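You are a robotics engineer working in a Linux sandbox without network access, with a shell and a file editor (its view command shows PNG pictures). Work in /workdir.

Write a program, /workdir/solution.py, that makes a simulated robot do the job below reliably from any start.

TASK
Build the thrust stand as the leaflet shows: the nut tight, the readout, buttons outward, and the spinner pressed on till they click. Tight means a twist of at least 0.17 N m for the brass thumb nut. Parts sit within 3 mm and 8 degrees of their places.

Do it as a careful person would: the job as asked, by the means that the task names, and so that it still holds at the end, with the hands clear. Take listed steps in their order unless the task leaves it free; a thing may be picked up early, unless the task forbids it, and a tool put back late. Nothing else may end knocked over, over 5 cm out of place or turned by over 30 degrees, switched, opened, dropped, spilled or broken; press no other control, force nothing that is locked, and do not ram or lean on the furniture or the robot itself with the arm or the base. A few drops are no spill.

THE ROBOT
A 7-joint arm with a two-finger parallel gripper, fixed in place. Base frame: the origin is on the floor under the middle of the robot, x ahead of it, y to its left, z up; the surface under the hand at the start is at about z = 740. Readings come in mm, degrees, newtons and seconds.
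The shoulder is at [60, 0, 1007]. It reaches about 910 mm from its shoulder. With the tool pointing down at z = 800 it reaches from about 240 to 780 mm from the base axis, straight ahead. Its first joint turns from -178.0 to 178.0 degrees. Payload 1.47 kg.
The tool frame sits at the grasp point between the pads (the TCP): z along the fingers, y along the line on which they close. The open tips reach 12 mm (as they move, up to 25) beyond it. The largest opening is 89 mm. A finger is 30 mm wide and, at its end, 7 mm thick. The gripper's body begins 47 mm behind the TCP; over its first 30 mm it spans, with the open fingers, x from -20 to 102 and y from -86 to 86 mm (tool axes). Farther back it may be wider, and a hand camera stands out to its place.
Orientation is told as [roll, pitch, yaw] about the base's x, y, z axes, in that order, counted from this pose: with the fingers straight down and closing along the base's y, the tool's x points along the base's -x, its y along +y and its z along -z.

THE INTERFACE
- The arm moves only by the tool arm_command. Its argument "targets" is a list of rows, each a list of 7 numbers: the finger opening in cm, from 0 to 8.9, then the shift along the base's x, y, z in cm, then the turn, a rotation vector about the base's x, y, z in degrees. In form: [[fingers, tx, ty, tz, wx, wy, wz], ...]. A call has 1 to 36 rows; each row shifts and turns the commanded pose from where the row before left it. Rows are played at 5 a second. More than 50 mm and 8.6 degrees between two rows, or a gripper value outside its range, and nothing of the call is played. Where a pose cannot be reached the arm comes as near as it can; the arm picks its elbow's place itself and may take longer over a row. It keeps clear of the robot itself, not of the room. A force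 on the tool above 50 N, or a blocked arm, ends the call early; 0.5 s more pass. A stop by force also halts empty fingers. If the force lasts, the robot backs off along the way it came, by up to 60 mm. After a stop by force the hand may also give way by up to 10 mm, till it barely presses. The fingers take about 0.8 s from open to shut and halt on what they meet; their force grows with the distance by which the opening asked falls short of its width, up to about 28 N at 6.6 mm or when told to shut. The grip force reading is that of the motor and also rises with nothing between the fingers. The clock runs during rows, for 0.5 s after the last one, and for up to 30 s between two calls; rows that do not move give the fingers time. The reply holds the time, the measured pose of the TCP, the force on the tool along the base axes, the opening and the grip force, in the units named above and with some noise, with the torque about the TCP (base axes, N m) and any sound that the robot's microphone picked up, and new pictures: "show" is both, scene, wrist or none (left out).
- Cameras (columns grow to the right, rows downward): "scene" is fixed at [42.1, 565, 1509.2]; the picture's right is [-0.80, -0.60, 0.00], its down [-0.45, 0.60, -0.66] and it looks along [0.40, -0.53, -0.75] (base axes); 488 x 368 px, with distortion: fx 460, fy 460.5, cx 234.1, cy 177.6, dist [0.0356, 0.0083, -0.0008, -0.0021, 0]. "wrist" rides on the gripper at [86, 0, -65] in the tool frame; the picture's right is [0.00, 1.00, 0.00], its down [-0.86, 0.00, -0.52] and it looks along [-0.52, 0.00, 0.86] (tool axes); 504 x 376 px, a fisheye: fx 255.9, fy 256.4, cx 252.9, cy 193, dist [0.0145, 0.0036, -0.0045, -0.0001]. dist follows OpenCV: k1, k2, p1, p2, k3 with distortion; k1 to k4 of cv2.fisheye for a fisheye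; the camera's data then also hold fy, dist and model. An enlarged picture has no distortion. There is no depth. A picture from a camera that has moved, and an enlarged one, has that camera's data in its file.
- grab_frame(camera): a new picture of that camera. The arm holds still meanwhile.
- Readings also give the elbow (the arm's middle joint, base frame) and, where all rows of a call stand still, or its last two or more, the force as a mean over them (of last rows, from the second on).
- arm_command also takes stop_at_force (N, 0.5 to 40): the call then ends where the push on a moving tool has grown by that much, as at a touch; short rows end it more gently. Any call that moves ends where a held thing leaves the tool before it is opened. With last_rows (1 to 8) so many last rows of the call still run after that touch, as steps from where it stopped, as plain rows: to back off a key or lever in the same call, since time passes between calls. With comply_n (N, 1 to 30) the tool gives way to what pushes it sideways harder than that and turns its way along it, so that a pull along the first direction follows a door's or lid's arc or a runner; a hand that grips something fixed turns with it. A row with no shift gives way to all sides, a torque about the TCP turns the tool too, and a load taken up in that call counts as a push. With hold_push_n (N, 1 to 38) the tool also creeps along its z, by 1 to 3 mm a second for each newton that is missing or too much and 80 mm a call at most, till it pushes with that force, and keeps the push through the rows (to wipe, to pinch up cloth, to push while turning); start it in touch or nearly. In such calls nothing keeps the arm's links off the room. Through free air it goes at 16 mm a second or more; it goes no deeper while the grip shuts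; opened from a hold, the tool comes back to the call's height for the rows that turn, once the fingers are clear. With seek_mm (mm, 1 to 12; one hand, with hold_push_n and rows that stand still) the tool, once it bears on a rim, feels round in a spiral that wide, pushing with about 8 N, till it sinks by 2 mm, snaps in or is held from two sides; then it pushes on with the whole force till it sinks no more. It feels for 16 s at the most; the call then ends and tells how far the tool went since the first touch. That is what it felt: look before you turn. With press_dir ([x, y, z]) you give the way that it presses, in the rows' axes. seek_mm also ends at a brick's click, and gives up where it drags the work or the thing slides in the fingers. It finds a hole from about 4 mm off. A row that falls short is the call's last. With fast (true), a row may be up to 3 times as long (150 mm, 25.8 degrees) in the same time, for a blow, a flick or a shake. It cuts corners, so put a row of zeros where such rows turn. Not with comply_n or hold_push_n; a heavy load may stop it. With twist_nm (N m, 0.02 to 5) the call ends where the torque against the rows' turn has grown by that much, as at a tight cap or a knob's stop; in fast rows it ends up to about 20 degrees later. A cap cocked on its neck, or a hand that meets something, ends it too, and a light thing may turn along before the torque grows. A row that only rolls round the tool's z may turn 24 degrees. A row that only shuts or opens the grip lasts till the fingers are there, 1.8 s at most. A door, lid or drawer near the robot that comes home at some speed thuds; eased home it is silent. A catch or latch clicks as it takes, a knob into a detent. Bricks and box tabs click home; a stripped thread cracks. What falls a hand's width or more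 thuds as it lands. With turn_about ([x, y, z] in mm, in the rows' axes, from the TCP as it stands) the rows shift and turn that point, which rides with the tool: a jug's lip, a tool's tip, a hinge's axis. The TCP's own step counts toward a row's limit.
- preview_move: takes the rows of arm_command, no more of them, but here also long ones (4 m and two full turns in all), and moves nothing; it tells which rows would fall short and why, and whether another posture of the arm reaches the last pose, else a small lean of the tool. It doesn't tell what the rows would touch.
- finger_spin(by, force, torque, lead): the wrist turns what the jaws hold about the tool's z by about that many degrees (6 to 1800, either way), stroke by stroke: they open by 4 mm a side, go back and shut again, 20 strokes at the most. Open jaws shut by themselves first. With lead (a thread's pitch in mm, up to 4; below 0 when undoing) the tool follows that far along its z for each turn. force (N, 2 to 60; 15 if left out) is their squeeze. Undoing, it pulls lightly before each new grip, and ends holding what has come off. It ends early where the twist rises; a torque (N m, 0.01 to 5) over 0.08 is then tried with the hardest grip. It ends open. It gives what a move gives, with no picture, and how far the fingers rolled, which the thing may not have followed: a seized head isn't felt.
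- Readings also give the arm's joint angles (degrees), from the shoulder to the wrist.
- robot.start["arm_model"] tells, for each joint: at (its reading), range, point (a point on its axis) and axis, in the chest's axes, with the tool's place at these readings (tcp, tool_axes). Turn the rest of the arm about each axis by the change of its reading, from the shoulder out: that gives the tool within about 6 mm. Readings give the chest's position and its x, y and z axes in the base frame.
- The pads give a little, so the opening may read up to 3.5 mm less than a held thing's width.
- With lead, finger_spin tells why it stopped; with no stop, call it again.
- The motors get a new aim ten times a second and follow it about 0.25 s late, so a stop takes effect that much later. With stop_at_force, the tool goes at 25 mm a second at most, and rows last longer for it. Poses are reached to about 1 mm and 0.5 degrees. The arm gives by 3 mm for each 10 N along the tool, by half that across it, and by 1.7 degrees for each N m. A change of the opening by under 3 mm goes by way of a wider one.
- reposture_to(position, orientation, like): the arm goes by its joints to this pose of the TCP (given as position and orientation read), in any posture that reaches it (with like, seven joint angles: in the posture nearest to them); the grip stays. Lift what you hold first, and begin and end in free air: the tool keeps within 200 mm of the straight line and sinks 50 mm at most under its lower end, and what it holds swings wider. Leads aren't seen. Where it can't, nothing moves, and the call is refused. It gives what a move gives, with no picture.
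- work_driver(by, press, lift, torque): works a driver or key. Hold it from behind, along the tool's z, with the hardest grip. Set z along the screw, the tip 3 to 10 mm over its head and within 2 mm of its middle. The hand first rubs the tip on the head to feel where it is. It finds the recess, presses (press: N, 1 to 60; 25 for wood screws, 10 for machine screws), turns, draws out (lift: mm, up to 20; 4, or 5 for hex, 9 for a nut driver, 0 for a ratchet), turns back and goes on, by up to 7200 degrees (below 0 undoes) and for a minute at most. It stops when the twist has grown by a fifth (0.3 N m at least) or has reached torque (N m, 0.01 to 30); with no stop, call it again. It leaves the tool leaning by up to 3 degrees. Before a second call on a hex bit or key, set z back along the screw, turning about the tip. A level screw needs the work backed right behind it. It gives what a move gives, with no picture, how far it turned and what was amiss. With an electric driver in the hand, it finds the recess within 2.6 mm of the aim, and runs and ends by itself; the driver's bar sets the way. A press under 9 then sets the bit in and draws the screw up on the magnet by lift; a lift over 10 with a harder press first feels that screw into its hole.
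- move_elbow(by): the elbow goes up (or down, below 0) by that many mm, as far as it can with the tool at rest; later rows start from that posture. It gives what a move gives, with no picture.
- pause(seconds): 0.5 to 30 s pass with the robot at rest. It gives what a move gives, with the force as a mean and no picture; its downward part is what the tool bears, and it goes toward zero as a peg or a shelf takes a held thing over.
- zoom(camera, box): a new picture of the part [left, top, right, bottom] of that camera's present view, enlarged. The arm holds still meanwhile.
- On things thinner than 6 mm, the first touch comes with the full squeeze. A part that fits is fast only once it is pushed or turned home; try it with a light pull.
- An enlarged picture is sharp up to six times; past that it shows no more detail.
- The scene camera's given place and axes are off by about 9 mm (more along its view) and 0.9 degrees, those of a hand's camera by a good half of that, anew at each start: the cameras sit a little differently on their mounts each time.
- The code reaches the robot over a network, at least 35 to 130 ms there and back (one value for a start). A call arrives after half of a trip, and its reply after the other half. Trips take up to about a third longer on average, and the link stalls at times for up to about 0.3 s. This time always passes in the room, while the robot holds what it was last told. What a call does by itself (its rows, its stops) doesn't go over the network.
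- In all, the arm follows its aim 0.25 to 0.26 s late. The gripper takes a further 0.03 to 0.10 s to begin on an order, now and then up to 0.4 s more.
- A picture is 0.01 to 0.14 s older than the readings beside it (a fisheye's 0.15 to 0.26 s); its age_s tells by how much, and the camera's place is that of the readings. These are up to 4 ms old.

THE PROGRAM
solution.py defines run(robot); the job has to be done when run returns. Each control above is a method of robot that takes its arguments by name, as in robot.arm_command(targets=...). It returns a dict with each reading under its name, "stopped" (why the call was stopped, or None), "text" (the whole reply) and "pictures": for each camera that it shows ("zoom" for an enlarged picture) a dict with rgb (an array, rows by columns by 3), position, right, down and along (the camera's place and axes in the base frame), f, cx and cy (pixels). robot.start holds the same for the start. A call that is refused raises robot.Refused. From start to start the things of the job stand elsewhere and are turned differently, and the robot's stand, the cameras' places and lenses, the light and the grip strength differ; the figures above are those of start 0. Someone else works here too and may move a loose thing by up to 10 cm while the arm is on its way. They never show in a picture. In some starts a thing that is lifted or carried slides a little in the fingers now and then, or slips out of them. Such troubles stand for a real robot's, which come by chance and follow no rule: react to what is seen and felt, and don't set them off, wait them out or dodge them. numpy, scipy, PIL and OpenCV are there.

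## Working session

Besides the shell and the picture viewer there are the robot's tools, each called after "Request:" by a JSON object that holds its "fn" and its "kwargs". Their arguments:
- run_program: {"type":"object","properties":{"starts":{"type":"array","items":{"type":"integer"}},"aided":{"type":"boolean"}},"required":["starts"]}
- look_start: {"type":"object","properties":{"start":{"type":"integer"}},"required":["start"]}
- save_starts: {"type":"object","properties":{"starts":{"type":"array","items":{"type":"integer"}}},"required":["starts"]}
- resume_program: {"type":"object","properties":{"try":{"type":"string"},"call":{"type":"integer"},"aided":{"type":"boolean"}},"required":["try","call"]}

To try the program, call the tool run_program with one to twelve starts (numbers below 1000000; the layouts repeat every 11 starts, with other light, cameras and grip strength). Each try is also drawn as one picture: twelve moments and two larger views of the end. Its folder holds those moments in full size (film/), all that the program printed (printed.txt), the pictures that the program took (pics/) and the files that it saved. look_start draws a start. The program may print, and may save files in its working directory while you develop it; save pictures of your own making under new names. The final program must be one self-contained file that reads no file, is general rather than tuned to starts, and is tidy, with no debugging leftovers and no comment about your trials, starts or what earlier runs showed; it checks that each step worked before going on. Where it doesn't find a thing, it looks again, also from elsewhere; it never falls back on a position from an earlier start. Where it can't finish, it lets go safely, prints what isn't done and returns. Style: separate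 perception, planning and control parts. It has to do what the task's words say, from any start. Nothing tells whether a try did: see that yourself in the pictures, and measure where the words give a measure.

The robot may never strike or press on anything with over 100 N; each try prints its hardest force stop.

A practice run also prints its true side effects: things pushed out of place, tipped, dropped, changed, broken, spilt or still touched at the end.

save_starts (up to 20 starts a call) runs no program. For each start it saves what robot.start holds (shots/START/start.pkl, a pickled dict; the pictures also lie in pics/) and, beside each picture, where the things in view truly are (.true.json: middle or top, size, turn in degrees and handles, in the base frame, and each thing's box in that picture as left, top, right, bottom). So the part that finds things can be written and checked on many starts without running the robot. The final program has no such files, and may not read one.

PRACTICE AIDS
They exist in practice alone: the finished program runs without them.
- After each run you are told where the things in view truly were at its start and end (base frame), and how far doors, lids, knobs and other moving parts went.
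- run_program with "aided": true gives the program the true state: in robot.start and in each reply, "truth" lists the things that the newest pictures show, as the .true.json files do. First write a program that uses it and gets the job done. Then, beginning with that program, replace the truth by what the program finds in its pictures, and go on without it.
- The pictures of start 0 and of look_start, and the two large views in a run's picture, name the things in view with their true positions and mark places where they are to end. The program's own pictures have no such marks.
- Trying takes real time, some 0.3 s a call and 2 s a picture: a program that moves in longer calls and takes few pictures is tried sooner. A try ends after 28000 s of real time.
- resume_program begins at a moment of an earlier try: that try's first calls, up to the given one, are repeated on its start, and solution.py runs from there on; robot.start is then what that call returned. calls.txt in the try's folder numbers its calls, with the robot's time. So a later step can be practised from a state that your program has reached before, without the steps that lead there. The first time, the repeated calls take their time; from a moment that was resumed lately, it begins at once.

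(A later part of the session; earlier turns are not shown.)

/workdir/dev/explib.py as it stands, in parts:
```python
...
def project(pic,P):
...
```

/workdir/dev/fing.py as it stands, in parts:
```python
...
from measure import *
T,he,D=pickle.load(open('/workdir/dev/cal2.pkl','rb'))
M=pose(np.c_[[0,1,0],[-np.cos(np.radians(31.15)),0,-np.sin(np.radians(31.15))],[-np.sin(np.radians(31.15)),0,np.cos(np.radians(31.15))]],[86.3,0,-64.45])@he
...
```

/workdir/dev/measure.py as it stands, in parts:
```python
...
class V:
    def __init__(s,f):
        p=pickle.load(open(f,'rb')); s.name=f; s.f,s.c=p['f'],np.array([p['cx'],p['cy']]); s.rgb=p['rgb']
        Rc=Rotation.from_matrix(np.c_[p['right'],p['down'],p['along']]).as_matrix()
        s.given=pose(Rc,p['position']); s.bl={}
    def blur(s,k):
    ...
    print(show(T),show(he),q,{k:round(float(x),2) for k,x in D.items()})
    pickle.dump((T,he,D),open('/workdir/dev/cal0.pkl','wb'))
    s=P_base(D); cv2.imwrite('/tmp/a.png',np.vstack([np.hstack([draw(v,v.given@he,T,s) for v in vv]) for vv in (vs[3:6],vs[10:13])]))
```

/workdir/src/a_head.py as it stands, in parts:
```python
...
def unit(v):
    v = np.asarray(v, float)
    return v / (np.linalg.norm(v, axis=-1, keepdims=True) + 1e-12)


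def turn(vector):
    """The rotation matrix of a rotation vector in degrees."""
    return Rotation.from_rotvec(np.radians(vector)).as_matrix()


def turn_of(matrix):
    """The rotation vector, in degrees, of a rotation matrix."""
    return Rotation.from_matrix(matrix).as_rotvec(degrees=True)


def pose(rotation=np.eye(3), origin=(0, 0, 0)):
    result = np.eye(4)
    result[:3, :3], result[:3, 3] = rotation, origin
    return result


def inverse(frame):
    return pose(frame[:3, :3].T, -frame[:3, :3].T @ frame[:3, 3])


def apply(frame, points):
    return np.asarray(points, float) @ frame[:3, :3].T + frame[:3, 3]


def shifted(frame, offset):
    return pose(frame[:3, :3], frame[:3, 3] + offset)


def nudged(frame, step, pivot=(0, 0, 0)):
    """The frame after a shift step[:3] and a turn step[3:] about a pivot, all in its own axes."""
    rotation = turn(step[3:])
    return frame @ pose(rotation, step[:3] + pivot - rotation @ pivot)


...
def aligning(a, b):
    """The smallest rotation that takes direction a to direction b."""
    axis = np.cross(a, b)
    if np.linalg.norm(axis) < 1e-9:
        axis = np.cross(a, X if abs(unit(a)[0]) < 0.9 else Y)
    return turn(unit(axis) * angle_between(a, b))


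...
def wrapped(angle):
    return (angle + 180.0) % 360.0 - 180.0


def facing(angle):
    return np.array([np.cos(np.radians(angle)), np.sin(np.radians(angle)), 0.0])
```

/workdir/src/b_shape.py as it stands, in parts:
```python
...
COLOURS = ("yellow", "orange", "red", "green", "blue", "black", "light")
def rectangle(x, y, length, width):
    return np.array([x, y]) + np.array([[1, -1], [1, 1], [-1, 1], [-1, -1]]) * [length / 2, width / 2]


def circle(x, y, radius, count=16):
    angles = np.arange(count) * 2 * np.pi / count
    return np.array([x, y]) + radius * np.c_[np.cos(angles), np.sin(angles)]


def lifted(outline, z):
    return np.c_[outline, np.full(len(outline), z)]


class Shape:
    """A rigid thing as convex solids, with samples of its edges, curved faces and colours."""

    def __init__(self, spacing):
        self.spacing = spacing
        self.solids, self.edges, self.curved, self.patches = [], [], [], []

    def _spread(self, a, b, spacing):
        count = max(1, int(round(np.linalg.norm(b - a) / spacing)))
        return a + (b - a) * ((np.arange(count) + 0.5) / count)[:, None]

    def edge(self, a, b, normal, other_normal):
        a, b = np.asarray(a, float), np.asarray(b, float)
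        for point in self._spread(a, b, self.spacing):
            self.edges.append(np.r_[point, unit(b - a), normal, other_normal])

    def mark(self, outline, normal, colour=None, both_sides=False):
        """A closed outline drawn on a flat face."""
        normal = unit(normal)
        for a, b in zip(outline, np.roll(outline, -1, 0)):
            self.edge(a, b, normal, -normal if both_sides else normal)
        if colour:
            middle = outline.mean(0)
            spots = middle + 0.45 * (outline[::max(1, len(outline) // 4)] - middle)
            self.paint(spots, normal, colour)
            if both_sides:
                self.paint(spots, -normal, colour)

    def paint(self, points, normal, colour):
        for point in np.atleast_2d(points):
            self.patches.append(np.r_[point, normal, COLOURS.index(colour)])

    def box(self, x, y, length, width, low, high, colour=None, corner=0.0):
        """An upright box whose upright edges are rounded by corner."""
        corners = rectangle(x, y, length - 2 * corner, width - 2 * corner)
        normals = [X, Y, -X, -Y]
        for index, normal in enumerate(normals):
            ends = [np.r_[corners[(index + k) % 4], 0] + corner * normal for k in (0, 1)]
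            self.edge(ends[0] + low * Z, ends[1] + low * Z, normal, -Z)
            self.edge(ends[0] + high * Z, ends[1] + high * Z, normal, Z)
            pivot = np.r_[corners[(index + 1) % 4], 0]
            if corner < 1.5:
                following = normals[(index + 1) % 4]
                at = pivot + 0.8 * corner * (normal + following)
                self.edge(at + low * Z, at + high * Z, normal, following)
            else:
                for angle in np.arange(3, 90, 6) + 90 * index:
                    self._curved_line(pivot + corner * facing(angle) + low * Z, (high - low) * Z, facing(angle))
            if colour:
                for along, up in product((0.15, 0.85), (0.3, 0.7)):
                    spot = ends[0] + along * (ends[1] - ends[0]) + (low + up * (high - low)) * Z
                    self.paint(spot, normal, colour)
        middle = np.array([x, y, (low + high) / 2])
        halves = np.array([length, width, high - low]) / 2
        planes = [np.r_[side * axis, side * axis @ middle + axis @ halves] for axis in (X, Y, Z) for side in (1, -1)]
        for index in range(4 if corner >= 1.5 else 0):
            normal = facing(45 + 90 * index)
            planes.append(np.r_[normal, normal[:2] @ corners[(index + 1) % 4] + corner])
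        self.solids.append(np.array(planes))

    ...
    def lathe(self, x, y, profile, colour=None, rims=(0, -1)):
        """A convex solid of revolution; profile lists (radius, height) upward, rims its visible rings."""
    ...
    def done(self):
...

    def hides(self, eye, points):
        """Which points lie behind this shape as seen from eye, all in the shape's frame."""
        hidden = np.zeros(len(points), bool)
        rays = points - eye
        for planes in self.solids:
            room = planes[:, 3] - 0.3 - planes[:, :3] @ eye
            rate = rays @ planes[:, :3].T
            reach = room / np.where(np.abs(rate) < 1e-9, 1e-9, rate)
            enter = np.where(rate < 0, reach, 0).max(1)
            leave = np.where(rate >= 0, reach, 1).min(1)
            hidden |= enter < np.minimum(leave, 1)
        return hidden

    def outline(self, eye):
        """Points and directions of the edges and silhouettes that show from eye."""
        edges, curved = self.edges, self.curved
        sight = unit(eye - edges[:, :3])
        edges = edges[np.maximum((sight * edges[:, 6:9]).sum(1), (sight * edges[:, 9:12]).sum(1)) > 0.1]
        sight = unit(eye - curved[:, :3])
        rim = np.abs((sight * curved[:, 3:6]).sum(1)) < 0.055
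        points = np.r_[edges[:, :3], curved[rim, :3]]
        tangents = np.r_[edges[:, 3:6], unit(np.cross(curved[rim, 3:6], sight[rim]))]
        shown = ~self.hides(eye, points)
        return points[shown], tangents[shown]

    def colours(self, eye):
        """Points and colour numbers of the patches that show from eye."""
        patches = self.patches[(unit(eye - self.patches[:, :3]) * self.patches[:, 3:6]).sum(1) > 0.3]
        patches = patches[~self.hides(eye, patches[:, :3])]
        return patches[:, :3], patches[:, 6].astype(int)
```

View /tmp/a.png

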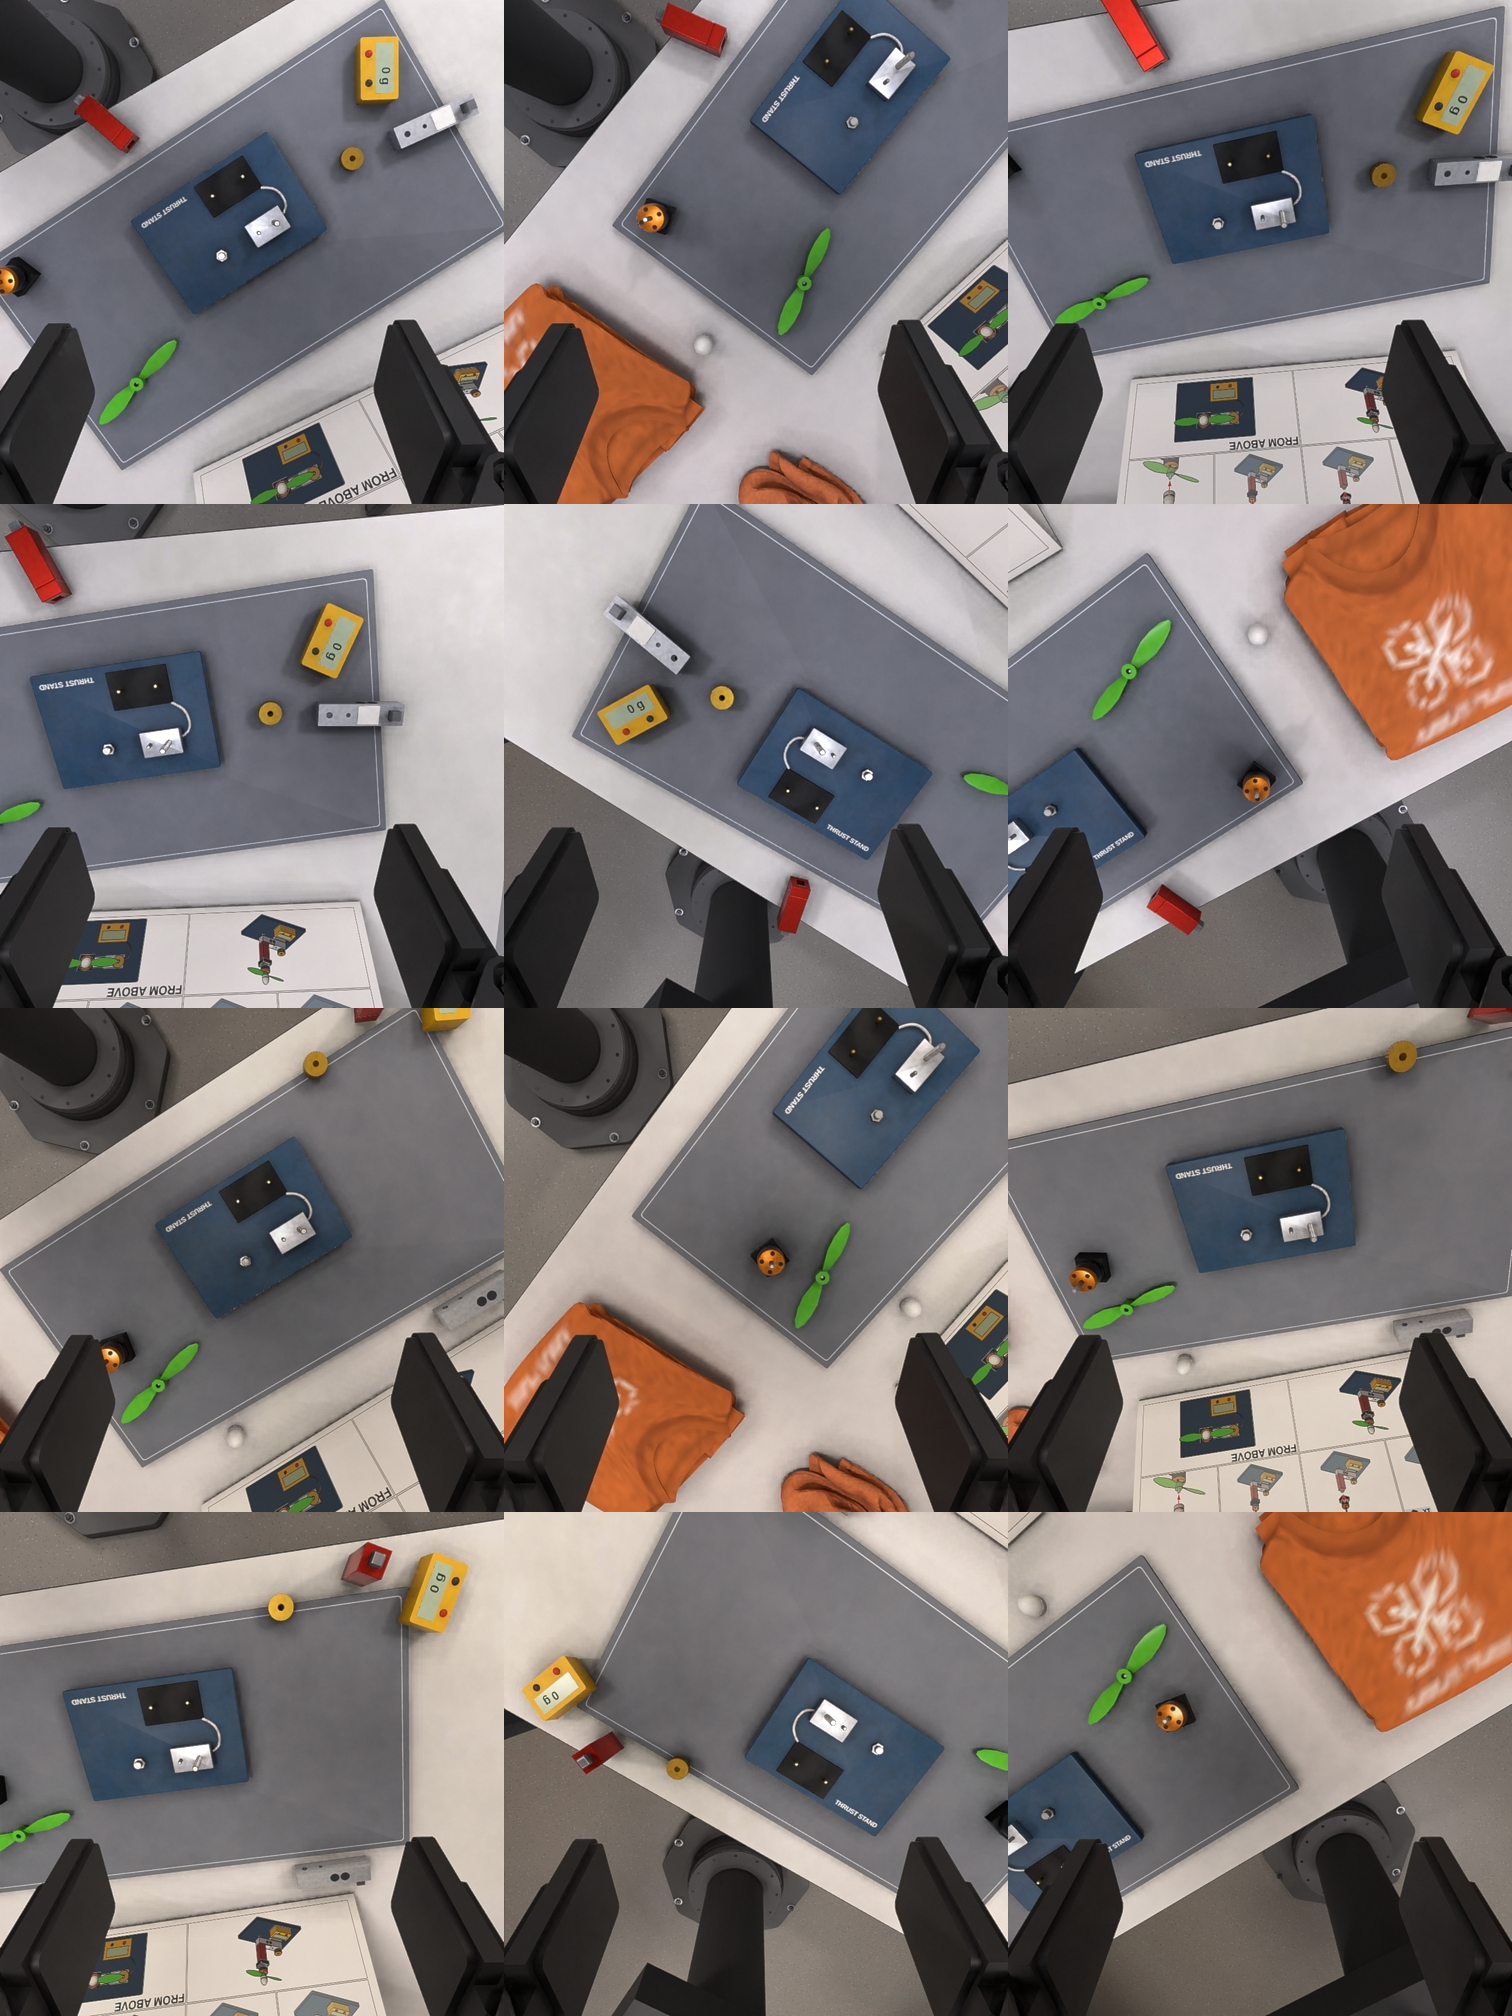

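```bash
cd /workdir
cat > dev/leaf.py <<'EOF'
import sys; sys.path.insert(0,'/workdir/dev')
from measure import *
import explib
T,he,D=pickle.load(open('/workdir/dev/cal2.pkl','rb'))
out=[]
for lean in (28,):
  for n in ('leaf','leaf2'):
    p=pickle.load(open(f'/workdir/runs/003_start0/{n}.pkl','rb'))
    C=pose(np.c_[p['right'],p['down'],p['along']],p['position'])@he
    p.update(position=C[:3,3],right=C[:3,0],down=C[:3,1],along=C[:3,2])
    F=pose(turn(Z*-93),[764,102,740])@pose(turn(X*(90-lean)),[0,-96.5,1])
    u,v=np.meshgrid(np.arange(-230,230,.5),np.arange(320,-20,-.5))
    q=explib.project(p,apply(F,np.c_[u.ravel(),v.ravel(),0*u.ravel()])).reshape(*u.shape,2).astype(np.float32)
    im=cv2.remap(p['rgb'][:,:,::-1],q[...,0],q[...,1],cv2.INTER_CUBIC)
    for x in range(-200,201,50): cv2.putText(im,str(x),((x+230)*2,675),0,.4,(0,0,255)); cv2.line(im,((x+230)*2,650),((x+230)*2,680),(0,0,255))
    for y in range(0,301,50): cv2.putText(im,str(y),(0,(320-y)*2),0,.4,(0,0,255)); cv2.line(im,(0,(320-y)*2),(35,(320-y)*2),(0,0,255))
    out.append(im)
cv2.imwrite('/tmp/a.png',np.hstack(out))
EOF
python3 dev/leaf.py
```

```text
(no output)
```

View /tmp/a.png

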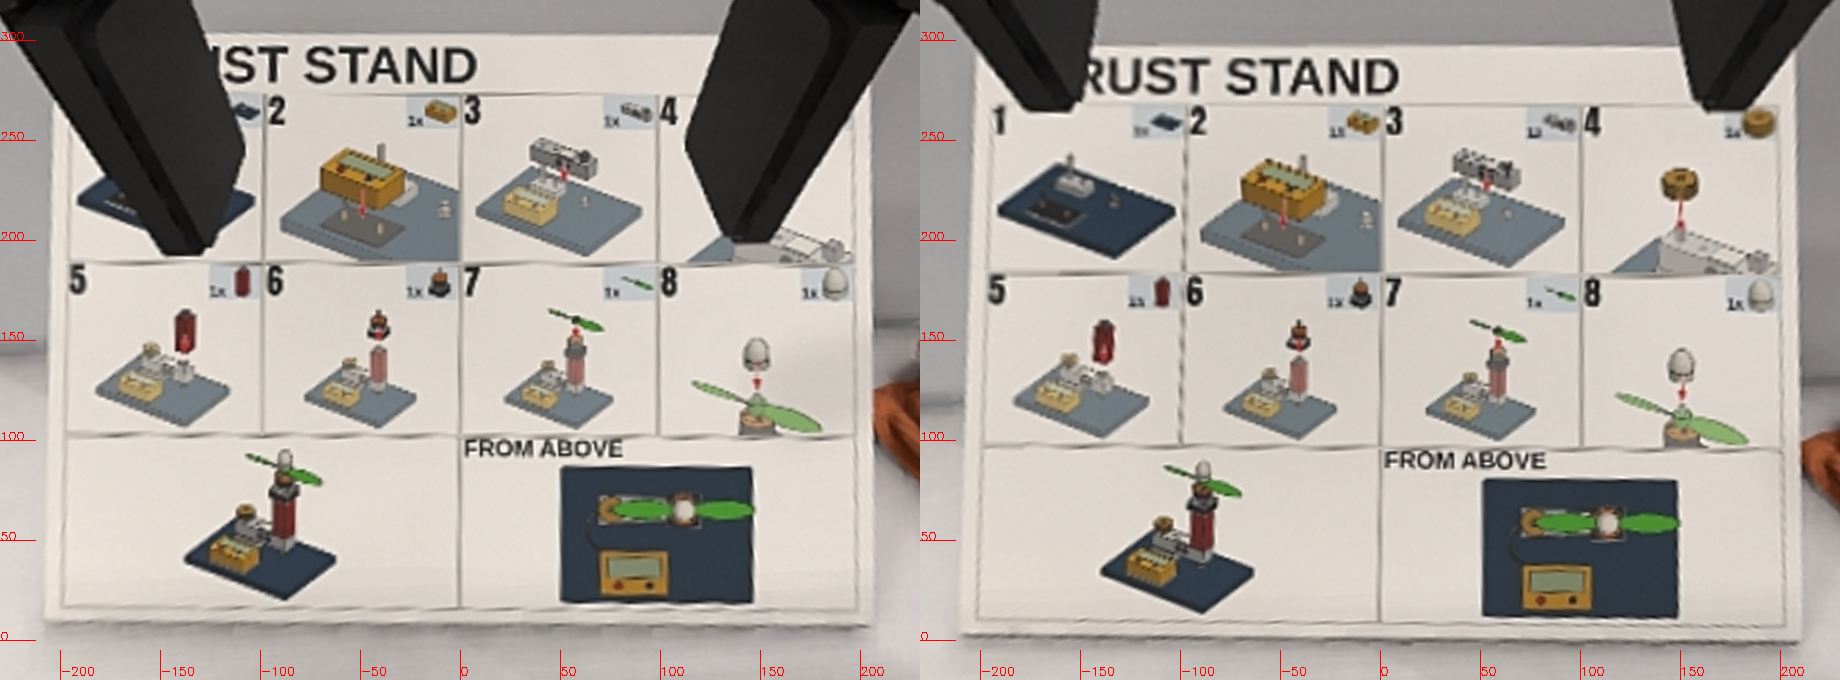

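```bash
cd /workdir/src && cat > c_kit.py <<'EOF'
BOARD_THICKNESS = 8.0
BOARD_SIZE = (520.0, 280.0)
BOARD_IN_BASE = pose(origin=(0, 30, 0))
LEAFLET_LEAN = 28.0


def base_shape():
    shape = Shape(2.5)
    shape.box(0, 0, 169.0, 119.1, 0, 15.2, corner=3)
    shape.edges, shape.curved = [edge for edge in shape.edges if edge[2] > 1], []
    shape.paint([(x, y, 15.2) for x, y in product((-72, 50, 72), (-20, 10, 45))], Z, "blue")
    shape.box(-20, -34, 60.2, 38.1, 15.2, 17.1)
    shape.paint([(x, y, 17.1) for x, y in product((-44, -20, 4), (-46, -22))], Z, "black")
    shape.box(-32, 22, 39.7, 25.7, 15.2, 27.8, corner=1)
    shape.edges = [edge for edge in shape.edges if edge[11] >= 0]
    shape.paint([(x, y, 27.8) for x, y in product((-47, -30), (14, 30))], Z, "light")
    for x in (-38, -2):
        shape.lathe(x, -34, [(2, 17.1), (2, 25.5), (1.25, 26.8)], rims=(-1,))
    shape.curved = []
    shape.lathe(-40, 22, [(3, 27.8), (3, 60), (2.1, 61)])
    shape.lathe(-21, 22, [(2, 27.8), (2, 35), (1.2, 36.3)], rims=(-1,))
    shape.lathe(24, 22, [(4.4, 23), (4, 27.1)], rims=(-1,))
    return shape.done()


def readout_shape():
    shape = Shape(1.5)
    shape.box(0, 0, 60.1, 38.1, 0, 20, "yellow", corner=3)
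    shape.mark(lifted(rectangle(0, 5, 48, 18), 20.3), Z)
    shape.paint([(-18, 5, 20.3), (-10, 9, 20.3), (-10, 1, 20.3)], Z, "light")
    shape.paint([(x, y, 20) for x, y in product((-26.5, 0, 26.5), (-14, 16.5))], Z, "yellow")
    shape.paint([(x, y, 0) for x, y in product((-25, -10, 10, 25), (-11, 5, 11))], -Z, "yellow")
    shape.mark(lifted(circle(-14, -11, 3.9), 20.5), Z, "red")
    shape.mark(lifted(circle(14, -11, 3.9), 20.5), Z, "black")
    return shape.done()


def cell_shape():
    shape = Shape(1.5)
    shape.box(0, 0, 86, 22, 0, 20, corner=0.3)
    shape.box(32, 0, 10, 10, 20, 30.2)
    shape.mark(lifted(rectangle(7, 0, 21.6, 19), 20.8), Z, "light")
    for (x, radius), (z, normal) in product(((-32, 3.3), (-13, 2.35)), ((20, Z), (0, -Z))):
        shape.mark(lifted(circle(x, 0, radius, 12), z), normal)
    for side in (1, -1):
        for x in (1, 13):
            disc = circle(x, 10, 5.5)
            shape.mark(np.c_[disc[:, 0], np.full(len(disc), 11 * side), disc[:, 1]], side * Y, "black")
    return shape.done()


def nut_shape():
    shape = Shape(1.5)
    shape.lathe(0, 0, [(11.7, 3), (11.7, 15)], "yellow")
    shape.lathe(0, 0, [(7, 0), (7, 3)], rims=(0,))
    for z, normal in ((15, Z), (0, -Z)):
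        shape.mark(lifted(circle(0, 0, 3.2), z), normal)
    for z, normal in ((15, Z), (3, -Z)):
        shape.paint(lifted(circle(0, 0, 9, 8), z), normal, "yellow")
    return shape.done()


def post_shape():
    shape = Shape(1.5)
    shape.box(0, 0, 21.9, 21.9, 0, 60, "red", corner=0.5)
    shape.box(0, 0, 10, 10, 60, 69)
    shape.mark(lifted(rectangle(0, 0, 10.7, 10.7), 0), -Z)
    for z, normal in ((60, Z), (0, -Z)):
        shape.paint(lifted(rectangle(0, 0, 16, 16), z), normal, "red")
    return shape.done()


def motor_shape():
    shape = Shape(1.5)
    shape.box(0, 0, 30, 30, 0, 13.7, "black")
    shape.lathe(0, 0, [(14, 18), (14, 32), (14, 34.5), (12.9, 37.1)], rims=(1, -1))
    shape.lathe(0, 0, [(2.5, 37.1), (2.5, 54.8), (1.6, 56)], rims=(-1,))
    for angle in range(0, 360, 90):
        shape.mark(lifted(circle(*(9.6 * facing(angle + 45))[:2], 2.35, 10), 37.3), Z)
        shape.paint(9 * facing(angle) + 37.1 * Z, Z, "orange")
    for angle in range(0, 360, 30):
        shape.paint(14 * facing(angle) + 34 * Z, facing(angle), "orange")
    return shape.done()


def propeller_shape():
    shape = Shape(2.0)
    shape.lathe(0, 0, [(7.4, 0), (7.4, 10)], "green")
    shape.mark(lifted(circle(0, 0, 2.75), 10), Z)
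    chords = np.array([(7, 3.6), (15, 5.3), (25, 7.7), (35, 8.3), (45, 7.8), (55, 5.9), (63, 2.4)])
    for blade in (1, -1):
        for side in (1, -1):
            line = np.c_[blade * chords[:, 0], blade * side * chords[:, 1], 5.1 + 0.35 * side * chords[:, 1]]
            for a, b in zip(line, line[1:]):
                shape.edge(a, b, Z, -Z)
        shape.paint([(blade * x, 0, 5.1) for x in (18, 30, 42, 54)], Z, "green")
    shape.bulk.append(box_planes((0, 0, 5.1), (127, 17, 6)))
    return shape.done()


def spinner_shape():
    shape = Shape(1.0)
    heights = np.linspace(0, 0.99, 12) ** 0.7
    dome = [(10 * np.sqrt(1 - h * h), 9 + 16 * h) for h in heights]
    shape.lathe(0, 0, [(10, 0), (10, 7.3)] + dome, "light", rims=(0, 1))
    shape.paint(lifted(circle(0, 0, 4, 4), 23.5), Z, "light")
    return shape.done()


def board_shape():
    """The work board, with its origin in the middle of its top."""
    shape = Shape(8.0)
    shape.box(0, 0, *BOARD_SIZE, -BOARD_THICKNESS, 0)
    return shape.done()


def leaflet_shape():
    """The leaning leaflet, with its origin on the table under the middle of its front edge."""
    shape = Shape(6.0)
    face = pose(turn(X * (90 - LEAFLET_LEAN)), (0, 0, 1))
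    normal = face[:3, 2]
    shape.mark(apply(face, lifted(rectangle(0, 148.5, 420, 297), 0)), normal)
    shape.mark(apply(face, lifted(rectangle(0, 139, 400, 260), 0)), normal)
    shape.mark(apply(face, lifted(rectangle(100, 46, 98, 68), 0)), normal)
    lines = [(-200, 96, 200, 96), (-200, 183, 200, 183), (0, 9, 0, 269), (-100, 96, -100, 269), (100, 96, 100, 269)]
    for x0, y0, x1, y1 in lines:
        shape.edge(*apply(face, [(x0, y0, 0), (x1, y1, 0)]), normal, normal)
    shape.paint(apply(face, [(x, y, 0) for x, y in product((-180, -30, 25, 175), (30, 70))]), normal, "light")
    planes = box_planes((0, 97, 132), (420, 194, 266))
    shape.solids.append(np.r_[planes, [np.r_[normal, normal @ face[:3, 3]]]])
    return shape.done()


@dataclass(frozen=True, eq=False)
class Hold:
    """Two faces of a part that the pads can take: their normal, their distance, and the spot between them."""
    axis: np.ndarray
    width: float
    spot: tuple
    depth: float
    fits: bool = True


@dataclass(frozen=True, eq=False)
class Part:
    """A part of the kit. Its frame has the origin in the middle of its foot, and z up as fitted."""
    name: str
    shape: Shape
    colour: str
    place: tuple
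    turns: int
    rests: tuple
    holds: tuple
    entry: float
    push: float
    clicks: bool = False

    def seats(self):
        """The poses in the base's frame at which the part sits right; turns is 0 for a round part."""
        count = self.turns or 1
        return [pose(turn(Z * 360 * index / count), self.place) for index in range(count)]


def round_holds(width, spot, depth):
    return tuple(Hold(facing(angle), width, spot, depth) for angle in range(0, 180, 15))


BASE, BOARD, LEAFLET = base_shape(), board_shape(), leaflet_shape()
READOUT = Part("readout", readout_shape(), "yellow", (-20, -34, 17), 1, (Z, Y, -Y, X, -X, -Z),
               (Hold(Y, 38, (0, 0, 10), 6), Hold(X, 60, (0, 0, 10), 6), Hold(Z, 20, (0, 8, 10), 8, False)),
               entry=10, push=25, clicks=True)
CELL = Part("load cell", cell_shape(), "", (-8, 22, 28), 1, (Z, Y, -Y, -Z, X, -X),
            (Hold(Y, 22, (-12, 0, 10), 6), Hold(Y, 22, (0, 0, 10), 6), Hold(Y, 22, (-25, 0, 10), 6),
             Hold(Y, 22, (15, 0, 10), 6), Hold(X, 86, (0, 0, 10), 6, False),
             Hold(Z, 20, (-22, 0, 10), 6, False)), entry=33, push=10)
NUT = Part("thumb nut", nut_shape(), "yellow", (-40, 22, 48), 0, (Z, -Z, X),
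           round_holds(24, (0, 0, 9), 5) + (Hold(Z, 15, (0, 0, 7.5), 6, False),), entry=13, push=4)
POST = Part("motor post", post_shape(), "red", (24, 22, 48), 4, (Z, X),
            (Hold(X, 22, (0, 0, 40), 12), Hold(Y, 22, (0, 0, 40), 12)), entry=11, push=10)
MOTOR = Part("motor", motor_shape(), "orange", (24, 22, 108), 4, (Z, X),
             (Hold(X, 30, (0, 0, 8), 5), Hold(Y, 30, (0, 0, 8), 5)), entry=10, push=10)
PROPELLER = Part("propeller", propeller_shape(), "green", (24, 22, 145), 2, (Z,),
                 (Hold(Y, 14.8, (0, 0, 5.5), 4),), entry=19, push=6)
SPINNER = Part("spinner", spinner_shape(), "", (24, 22, 155), 0, (Z, X),
               round_holds(20, (0, 0, 7), 5), entry=9, push=25, clicks=True)
STEPS = (READOUT, CELL, NUT, POST, MOTOR, PROPELLER, SPINNER)

MAX_OPENING = 89.0
CAMERA_TILT = 31.15
CAMERA_IN_TOOL = pose(turn(-Y * CAMERA_TILT) @ turn(Z * 90), (86.3, 0, -64.45))


def tip_reach(opening):
    """How far the fingertips reach beyond the TCP; the fingers swing on links 55 mm long."""
    return 12 + np.sqrt(55 ** 2 - (opening / 2 - 9) ** 2) - 42.04


def finger_boxes(opening):
    """The fingers as (middle, size) boxes in the tool's frame."""
    tip = tip_reach(opening)
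    sections = [(30, 0, 7, tip - 17, tip), (30, 0, 14, tip - 28, tip - 17), (38, 1, 24, tip - 48, tip - 28),
                (40, 4, 42, -47, tip - 48)]
    return [((0, side * (opening / 2 + (inner + outer) / 2), (back + front) / 2), (width, outer - inner, front - back))
            for width, inner, outer, back, front in sections for side in (1, -1)]


BODY_BOXES = [((0, 0, -74), (40, 172, 54)), ((0, 0, -114), (80, 120, 74)), ((83, 0, -74), (42, 40, 54)),
              ((65, 0, -120), (60, 40, 60))]


EOF
python3 - <<'EOF'
s=open('/workdir/src/b_shape.py').read()
s=s.replace('''class Shape:
    """A rigid thing as convex solids, with samples of its edges, curved faces and colours."""
''','''def box_planes(middle, size):
    """A box as rows (normal, offset) of the planes that bound it."""
    return np.array([np.r_[side * axis, side * axis @ middle + axis @ size / 2]
                     for axis in (X, Y, Z) for side in (1, -1)])


def behind(solids, eye, points):
    """Which points are hidden from eye by convex solids, all in one frame."""
    hidden = np.zeros(len(points), bool)
    rays = points - eye
    for planes in solids:
        room = planes[:, 3] - 0.3 - planes[:, :3] @ eye
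        rate = rays @ planes[:, :3].T
        reach = room / np.where(np.abs(rate) < 1e-9, 1e-9, rate)
        enter = np.where(rate < 0, reach, 0).max(1)
        leave = np.where(rate >= 0, reach, 1).min(1)
        hidden |= enter < np.minimum(leave, 1)
    return hidden


class Shape:
    """A rigid thing as convex solids, with samples of its edges, curved faces and colours.

    Solids hide what is behind them; bulk only keeps the hand away.
    """
''')
a=s.index('    def hides(self, eye, points):'); b=s.index('    def outline(self, eye):')
s=s[:a]+'''    def distance(self, points):
        """A lower bound on the distance of points, in the shape's frame, from the shape."""
        return np.min([(points @ planes[:, :3].T - planes[:, 3]).max(1) for planes in self.solids + self.bulk], 0)

'''+s[b:]
s=s.replace('~self.hides(eye, points)','~behind(self.solids, eye, points)').replace('~self.hides(eye, patches[:, :3])','~behind(self.solids, eye, patches[:, :3])')
s=s.replace("self.solids, self.edges, self.curved, self.patches = [], [], [], []","self.solids, self.bulk, self.edges, self.curved, self.patches = [], [], [], [], []")
a=s.index("        middle = np.array([x, y, (low + high) / 2])"); b=s.index("        for index in range(4 if corner >= 1.5")
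s=s[:a]+"        planes = list(box_planes((x, y, (low + high) / 2), (length, width, high - low)))\n"+s[b:]
s=s.replace("def mark(self, outline, normal, colour=None, both_sides=False):","def mark(self, outline, normal, colour=None):").replace("self.edge(a, b, normal, -normal if both_sides else normal)","self.edge(a, b, normal, normal)").replace("""            if both_sides:
                self.paint(spots, -normal, colour)
""","")
open('/workdir/src/b_shape.py','w').write(s)
EOF
cat > d_see.py <<'EOF'
# ======================================================================================================
# Perception
# ======================================================================================================

def ramp(value, zero, one):
    return np.clip((value - zero) / (one - zero), 0, 1)


def colour_maps(rgb):
    """For each of COLOURS, how much each pixel is of that colour, from 0 to 1."""
    hue, saturation, value = cv2.split(cv2.cvtColor(cv2.GaussianBlur(rgb, (0, 0), 0.7) / 255, cv2.COLOR_RGB2HSV))
    vivid = ramp(saturation, 0.35, 0.5) * ramp(value, 0.08, 0.16)

    def near(middle, width):
        return ramp(np.abs(wrapped(hue - middle)), width + 5, width) * vivid

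    return np.stack([near(45, 10), near(28, 10), near(-2, 12), near(105, 30), near(212, 18),
                     ramp(value, 0.38, 0.27), ramp(saturation, 0.35, 0.25) * ramp(value, 0.3, 0.45)])


@dataclass
class Rig:
    """The true wrist camera as seen from the place that the robot gives for it."""
    correction: np.ndarray = field(default_factory=pose)


class View:
    """One enlarged picture of the wrist camera."""

    def __init__(self, picture, rig, opening):
        self.rgb = picture["rgb"].astype(np.float32)
        self.f, self.centre = picture["f"], np.array([picture["cx"], picture["cy"]])
        axes = Rotation.from_matrix(np.c_[picture["right"], picture["down"], picture["along"]]).as_matrix()
        self.given, self.rig, self.opening = pose(axes, picture["position"]), rig, opening
        self.tool = self.given @ inverse(CAMERA_IN_TOOL)
        self.size = np.array(self.rgb.shape[1::-1])
        self.fingers = [box_planes(middle, np.add(size, 2)) for middle, size in finger_boxes(opening)]
        self._cache = {}

    @property
    def frame(self):
        return self.given @ self.rig.correction

    @property
    def eye(self):
        return self.frame[:3, 3]

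    def _cached(self, key, make):
        if key not in self._cache:
            self._cache[key] = make()
        return self._cache[key]

    def project(self, points):
        """Pixels and depths of points."""
        local = apply(inverse(self.frame), points)
        depth = np.maximum(local[..., 2], 1.0)
        return local[..., :2] / depth[..., None] * self.f + self.centre, depth

    def rays(self, pixels):
        flat = (np.asarray(pixels, float) - self.centre) / self.f
        return unit(np.concatenate([flat, np.ones_like(flat[..., :1])], -1) @ self.frame[:3, :3].T)

    def on_level(self, pixels, z):
        """Where the rays of pixels meet the level z."""
        rays = self.rays(pixels)
        return self.eye + rays * ((z - self.eye[2]) / np.minimum(rays[..., 2:], -1e-3))

    def scale(self, point):
        """Pixels for each mm at a point."""
        return self.f / float(self.project(point)[1])

    def inside(self, pixels):
        return ((pixels > 3) & (pixels < self.size - 4)).all(-1)

    def sees(self, points, blockers=()):
        """Which points are in the picture and behind neither the fingers nor a (shape, pose) of blockers."""
        points = np.atleast_2d(points)
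        seen = self.inside(self.project(points)[0])
        for solids, frame in [(self.fingers, self.tool)] + [(shape.solids, frame) for shape, frame in blockers]:
            local = inverse(frame)
            seen[seen] = ~behind(solids, apply(local, self.eye), apply(local, points[seen]))
        return seen

    def blurred(self, sigma):
        sigma = round(sigma, 1)
        return self._cached(("blurred", sigma), lambda: cv2.GaussianBlur(self.rgb, (0, 0), sigma))

    @property
    def colours(self):
        return self._cached("colours", lambda: colour_maps(self.rgb))

    def edge_field(self, sigma):
        """Thin edges, spread by sigma pixels: their strength, and their doubled direction as a vector."""
        sigma = 1.3 ** round(np.log(max(sigma, 0.9)) / np.log(1.3))
        thin = self._cached("edges", self._thin_edges)
        return self._cached(("field", sigma), lambda: cv2.GaussianBlur(thin, (0, 0), sigma) * (2.5 * sigma))

    def _thin_edges(self):
        image = self.blurred(1.0)
        dx, dy = (cv2.Sobel(image, cv2.CV_32F, *order, scale=1 / 8) for order in ((1, 0), (0, 1)))
        xx, yy, xy = (dx * dx).sum(2), (dy * dy).sum(2), (dx * dy).sum(2)
        angle = np.arctan2(2 * xy, xx - yy) / 2
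        slope = np.sqrt(np.hypot(xx - yy, 2 * xy))
        columns, rows = np.meshgrid(*(np.arange(n, dtype=np.float32) for n in self.size))
        ahead, astern = (cv2.remap(slope, columns + s * np.cos(angle), rows + s * np.sin(angle), cv2.INTER_LINEAR)
                         for s in (1, -1))
        strength = ramp(slope, 2.5, 9) * (slope >= ahead) * (slope > astern)
        return np.dstack([strength, strength * np.cos(2 * angle), strength * np.sin(2 * angle)]).astype(np.float32)


def agreement(shape, frame, views, blur, shifts=np.zeros((1, 3)), samples=90, blockers=()):
    """How well the views show a shape at a pose, from 0 to 1, for each shift of that pose.

    blur is how far, in mm, an edge may lie from where it is expected.
    """
    edge_sum, edge_count = np.zeros(len(shifts)), np.zeros(len(shifts))
    colour_sum, colour_count = np.zeros((2, len(COLOURS), len(shifts)))
    middle = apply(frame, shape.middle)
    for view in views:
        eye = apply(inverse(frame), view.eye)
        points, tangents = shape.outline(eye)
        chosen = np.linspace(0, len(points) - 1, min(samples, len(points))).astype(int)
        points, tangents = apply(frame, points[chosen]), tangents[chosen] @ frame[:3, :3].T
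        seen = view.sees(points, blockers)
        points, tangents = points[seen], tangents[seen]
        along = unit(view.project(points + 0.1 * tangents)[0] - view.project(points)[0])
        doubled = np.c_[along[:, 1] ** 2 - along[:, 0] ** 2, -2 * along[:, 0] * along[:, 1]]
        found = _pixels_of(view, view.edge_field(blur * view.scale(middle)), points, shifts)
        edge_sum += np.clip((found[..., 1:] * doubled).sum(-1), 0, 1).sum(1)
        edge_count += len(points) * samples / max(len(chosen), 1)
        edge_sum += 0
        spots, kinds = shape.colours(eye)
        spots = apply(frame, spots)
        seen = view.sees(spots, blockers)
        for kind in np.unique(kinds[seen]):
            these = spots[seen & (kinds == kind)]
            colour_sum[kind] += _pixels_of(view, view.colours[kind], these, shifts).sum(1)
            colour_count[kind] += len(these)
    weight = np.minimum(colour_count, 4)
    colour = ((weight * colour_sum / np.maximum(colour_count, 1)).sum(0) + 0.25) / (weight.sum(0) + 0.5)
    return edge_sum / (edge_count + 0.15 * samples) * (0.25 + 0.75 * colour)


def _pixels_of(view, image, points, shifts):
    pixels = np.rint(view.project(points[None] + shifts[:, None])[0]).astype(int)
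    pixels = np.clip(pixels, 0, view.size - 1)
    return image[pixels[..., 1], pixels[..., 0]]


def match_edges(shape, frame, view, reach, blockers=()):
    """Finds the picture's edges within about reach mm of a shape's outline.

    Gives the outline's points, the normals of the planes through the eye and the edges found, the points'
    distances from those planes, and weights.
    """
    points, tangents = shape.outline(apply(inverse(frame), view.eye))
    points, tangents = apply(frame, points), tangents @ frame[:3, :3].T
    seen = view.sees(points, blockers)
    if not seen.any():
        return np.zeros((0, 3)), np.zeros((0, 3)), np.zeros(0), np.zeros(0)
    points, tangents = points[seen], tangents[seen]
    pixels, depth = view.project(points)
    along = unit(view.project(points + 0.1 * tangents)[0] - pixels)
    across = along[:, ::-1] * (-1, 1)
    step = max(0.5, reach * view.f / np.median(depth) / 10)
    steps = np.arange(-12, 13)
    profile = 0
    for aside in (-2, 0, 2):
        at = (pixels + aside * step * along)[:, None] + step * steps[:, None] * across[:, None]
        at = at.astype(np.float32)
        profile = profile + cv2.remap(view.blurred(max(0.6, 0.7 * step)), at[..., 0], at[..., 1], cv2.INTER_LINEAR,
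                                      borderMode=cv2.BORDER_REPLICATE) / 3
    slope = np.linalg.norm(profile[:, 2:] - profile[:, :-2], axis=2)
    before, here, after = slope[:, :-2], slope[:, 1:-1], slope[:, 2:]
    merit = np.sqrt(here) * (here >= after) * (here > before) * np.exp(-0.5 * (steps[2:-2] / 6) ** 2)
    best = (np.arange(len(points)), merit.argmax(1))
    fraction = 0.5 * (before - after)[best] / np.minimum((before - 2 * here + after)[best], -1e-6)
    found = pixels + (step * (steps[2:-2][best[1]] + np.clip(fraction, -1, 1)))[:, None] * across
    normals = unit(np.cross(view.rays(found), view.rays(found + along)))
    return points, normals, ((points - view.eye) * normals).sum(1), ramp(here[best], 4, 20) * (merit[best] > 0)


def _motion_rows(points, normals, frame):
    """How the distances grow as the points shift along, and turn about, the axes of a frame."""
    axes = frame[:3, :3]
    return np.c_[normals @ axes, np.radians(np.cross(points - frame[:3, 3], normals)) @ axes]


def _robust_step(rows, distances, weights, reach, stiffness, so_far):
    """The least-squares step that passes over stray edges, with springs that resist the whole way so far."""
    step = np.zeros(rows.shape[1])
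    for spread in (0.6, 0.45, 0.3, 0.25, 0.25):
        kept = weights / (1 + ((distances + rows @ step) / (spread * reach)) ** 2) ** 2
        normal = rows.T @ (rows * kept[:, None]) + np.diag(stiffness + 0.05)
        step = -np.linalg.solve(normal, rows.T @ (kept * distances) + stiffness * so_far)
    return step


FREE = np.zeros(6)
LEVEL = np.array([0, 0, 0, 1e4, 1e4, 0])


def refine(shape, frame, views, reaches, stiffness=FREE, axes=np.eye(3), blockers=()):
    """Moves a pose till the shape's outline lies on the edges of the views; stiffness is along axes."""
    so_far = np.zeros(6)
    for reach in reaches:
        pivot = pose(axes, apply(frame, shape.middle))
        matches = [match_edges(shape, frame, view, reach, blockers) for view in views]
        points, normals, distances, weights = (np.concatenate(column) for column in zip(*matches))
        step = _robust_step(_motion_rows(points, normals, pivot), distances, weights, reach, stiffness, so_far)
        frame = nudged(pivot, step) @ inverse(pivot) @ frame
        so_far += step
    return frame


def calibrate(rig, base, views):
    """Corrects the camera's mount from views of the level base, and gives the base's pose."""
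    stiffness = np.r_[LEVEL, np.full(6, 0.02)]
    for reach in (9, 7, 5, 4, 3, 2, 1.5, 1, 1, 0.8):
        rows, distances, weights = [], [], []
        for view in views:
            points, normals, distance, weight = match_edges(BASE, base, view, reach)
            rows.append(np.c_[_motion_rows(points, normals, base), -_motion_rows(points, normals, view.frame)])
            distances.append(distance)
            weights.append(weight)
        step = _robust_step(np.vstack(rows), np.concatenate(distances), np.concatenate(weights), reach, stiffness,
                            np.zeros(12))
        base, rig.correction = nudged(base, step[:6]), nudged(rig.correction, step[6:])
    return base


def grid(reach, step, heights=(0,)):
    line = np.arange(-round(reach / step), round(reach / step) + 1) * step
    return np.array([(x, y, z) for x in line for y in line for z in heights], float)


def best_shift(shape, frame, views, blur, shifts, blockers=()):
    """The best agreement among shifts of a pose, and that pose."""
    scores = agreement(shape, frame, views, blur, shifts, blockers=blockers)
    return float(scores.max()), shifted(frame, shifts[scores.argmax()])


def ranked(results):
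    return sorted(results, key=lambda result: -result[0])


def quality(shape, frame, views, blockers=()):
    """The agreement of a fitted pose, with its edges held to half a millimetre."""
    return float(agreement(shape, frame, views, 0.6, samples=250, blockers=blockers)[0])


def resting(shape, up, yaw, point):
    """The pose of a shape that lies with its direction up on top, its middle over a point of a surface."""
    rotation = turn(Z * yaw) @ aligning(up, Z)
    middle = rotation @ shape.middle
    return pose(rotation, (point[0] - middle[0], point[1] - middle[1], point[2] - (shape.points @ up).min()))


def rest_of(part, frame):
    """The direction of the part, in its own frame, that would be on top if it lay level."""
    up = frame[2, :3]
    if part.turns == 0 and abs(up[2]) < 0.7:
        return unit(up * (1, 1, 0))
    return max((X, -X, Y, -Y, Z, -Z), key=lambda direction: direction @ up)


def levelled(part, frame):
    """The pose turned about the part's middle till it lies level."""
    pivot = pose(origin=apply(frame, part.shape.middle))
    return pivot @ pose(aligning(frame[:3, :3] @ rest_of(part, frame), Z)) @ inverse(pivot) @ frame


def polish(part, frame, views, reaches=(3, 2, 1.3, 0.8, 0.8), blockers=()):
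    """Fits a part both level and freely, and gives the quality and pose of the one that the views bear out."""
    free = refine(part.shape, frame, views, reaches, blockers=blockers)
    level = refine(part.shape, levelled(part, free), views, reaches[1:], LEVEL, blockers=blockers)
    free_quality, level_quality = (quality(part.shape, fit, views, blockers) for fit in (free, level))
    return (free_quality, free) if free_quality > level_quality + 0.05 else (level_quality, level)


def search_part(part, point, levels, views, reach, blockers=(), rests=None):
    """The best (quality, pose) of a part that rests, maybe aslant, on one of levels within reach of a point."""
    shape, results = part.shape, []
    blur = min(2.5, shape.radius / 9)
    shifts = grid(reach, 1.3 * blur, np.subtract(levels, levels[0]))
    for up in rests or part.rests:
        span = 360 if abs(up[2]) < 0.5 else 360 / part.turns if part.turns else 1
        for yaw in np.arange(0, span, 10 if shape.radius > 25 else 15):
            frame = resting(shape, up, yaw, (point[0], point[1], levels[0]))
            results.append(best_shift(shape, frame, views, blur, shifts, blockers))
    seeds = []
    for _, frame in ranked(results):
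        if len(seeds) < 4 and all(np.linalg.norm(turn_of(frame[:3, :3] @ s[:3, :3].T)) > 25 for s in seeds):
            seeds.append(frame)
    shifts = grid(2 * blur, blur * 0.7, np.arange(-3, 4) * blur * 0.7)
    fits = []
    for seed in seeds:
        pivot = pose(origin=apply(seed, shape.middle))
        leans = [pivot @ pose(turn(lean)) @ inverse(pivot) @ seed for lean in grid(12, 12)]
        score, frame = ranked(best_shift(shape, lean, views, 0.6 * blur, shifts, blockers) for lean in leans)[0]
        fits.append((score, frame))
    fits = ranked(fits)
    return ranked(polish(part, frame, views, blockers=blockers) for score, frame in fits if score > 0.75 * fits[0][0])[0]


EOF
sed -i '/edge_sum += 0$/d' d_see.py
cat > ../dev/t_cal.py <<'EOF'
import sys,pickle,glob,json,time
for f in sorted(glob.glob('/workdir/src/[a-d]*.py')): exec(open(f).read())
np.set_printoptions(precision=2,suppress=True,linewidth=150)
def show(T): return np.r_[T[:3,3],Rotation.from_matrix(T[:3,:3]).as_euler('xyz',degrees=True)]
def truth(s):
    th={}
    for c in ['scene','wrist']:
        for t in json.load(open(f'/workdir/shots/{s}/pics/000_{c}.true.json'))['things']: th[t['name'].split()[-1]]=t
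    return th
def load(s,kind,rig): return [View(pickle.load(open(f'/workdir/runs/008_start{s}/{kind}_{i}.pkl','rb')),rig,89) for i in range(6)]
KEY={'readout':'module','load cell':'cell','thumb nut':'nut','motor post':'post','motor':'motor','propeller':'propeller','spinner':'cap'}
if __name__=='__main__':
  out={}
  for s in range(11):
    th=truth(s); rig=Rig(); vs=load(s,'base',rig); b=th['base']; t0=time.time()
    base=calibrate(rig,pose(turn(Z*(b['yaw']+1)),[b['centre'][0]+3,b['centre'][1]-3,745]),vs)
    print(s,show(base)-[*b['centre'][:2],748,0,0,b['yaw']],show(rig.correction),np.array([quality(BASE,base,[v]) for v in vs]),round(time.time()-t0,1))
    out[s]=(rig.correction,base)
  pickle.dump(out,open('/workdir/dev/cals.pkl','wb'))
EOF
cd ..; python3 dev/t_cal.py
```

```text
0 [ 1.12 -0.04 -0.03 -0.01 -0.02 -0.56] [3.36 1.12 7.68 0.01 0.05 0.2 ] [0.58 0.56 0.59 0.59 0.64 0.64] 1.8
1 [-1.72  0.83  0.27 -0.01  0.01 -0.06] [-0.99 -0.86  2.2  -0.66  0.18 -0.73] [0.61 0.63 0.63 0.68 0.56 0.68] 1.7
2 [ 0.41  0.97  0.11 -0.   -0.    0.39] [ 4.03  3.18 -9.55  0.27  0.83  0.4 ] [0.49 0.54 0.38 0.52 0.24 0.52] 1.5
3 [ 0.22  1.1  -0.26  0.01 -0.01 -0.08] [-1.42  3.06 -1.14  0.26 -0.1  -0.02] [0.52 0.55 0.39 0.54 0.28 0.55] 1.4
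4 [-0.41 -0.54 -0.13  0.   -0.01 -0.23] [ 0.4  -3.13 -8.85  0.09 -0.18 -0.72] [0.51 0.44 0.49 0.62 0.48 0.59] 1.5
5 [-0.62  0.42  0.17  0.    0.02 -0.24] [ -0.35   5.59 -11.5    0.41   0.31   0.25] [0.65 0.62 0.67 0.67 0.71 0.69] 1.5
6 [-1.54  3.92  1.87  0.   -0.    4.06] [ -5.95   7.92 -16.36   0.91   1.76  -2.29] [0.09 0.13 0.1  0.22 0.15 0.09] 1.1
7 [ 0.54  0.09  0.57 -0.01  0.   -0.09] [  0.57   1.65 -11.08   0.29  -0.18   0.4 ] [0.38 0.51 0.24 0.24 0.15 0.33] 1.2
8 [-1.21 -0.26 -1.36  0.    0.01 -0.15] [-1.72  1.56 -0.37  0.55  0.05  0.54] [0.12 0.45 0.29 0.1  0.45 0.11] 1.2
9 [-0.16 -0.12 -0.53  0.    0.01 -0.19] [-2.99 -4.56  2.25 -0.53 -0.03 -0.04] [0.56 0.51 0.45 0.41 0.41 0.51] 1.5
10 [-0.28  0.95 -1.29  0.   -0.01 -0.1 ] [ 0.87  0.92  0.67 -0.08 -0.24 -0.09] [0.45 0.48 0.51 0.12 0.5  0.32] 1.4
```

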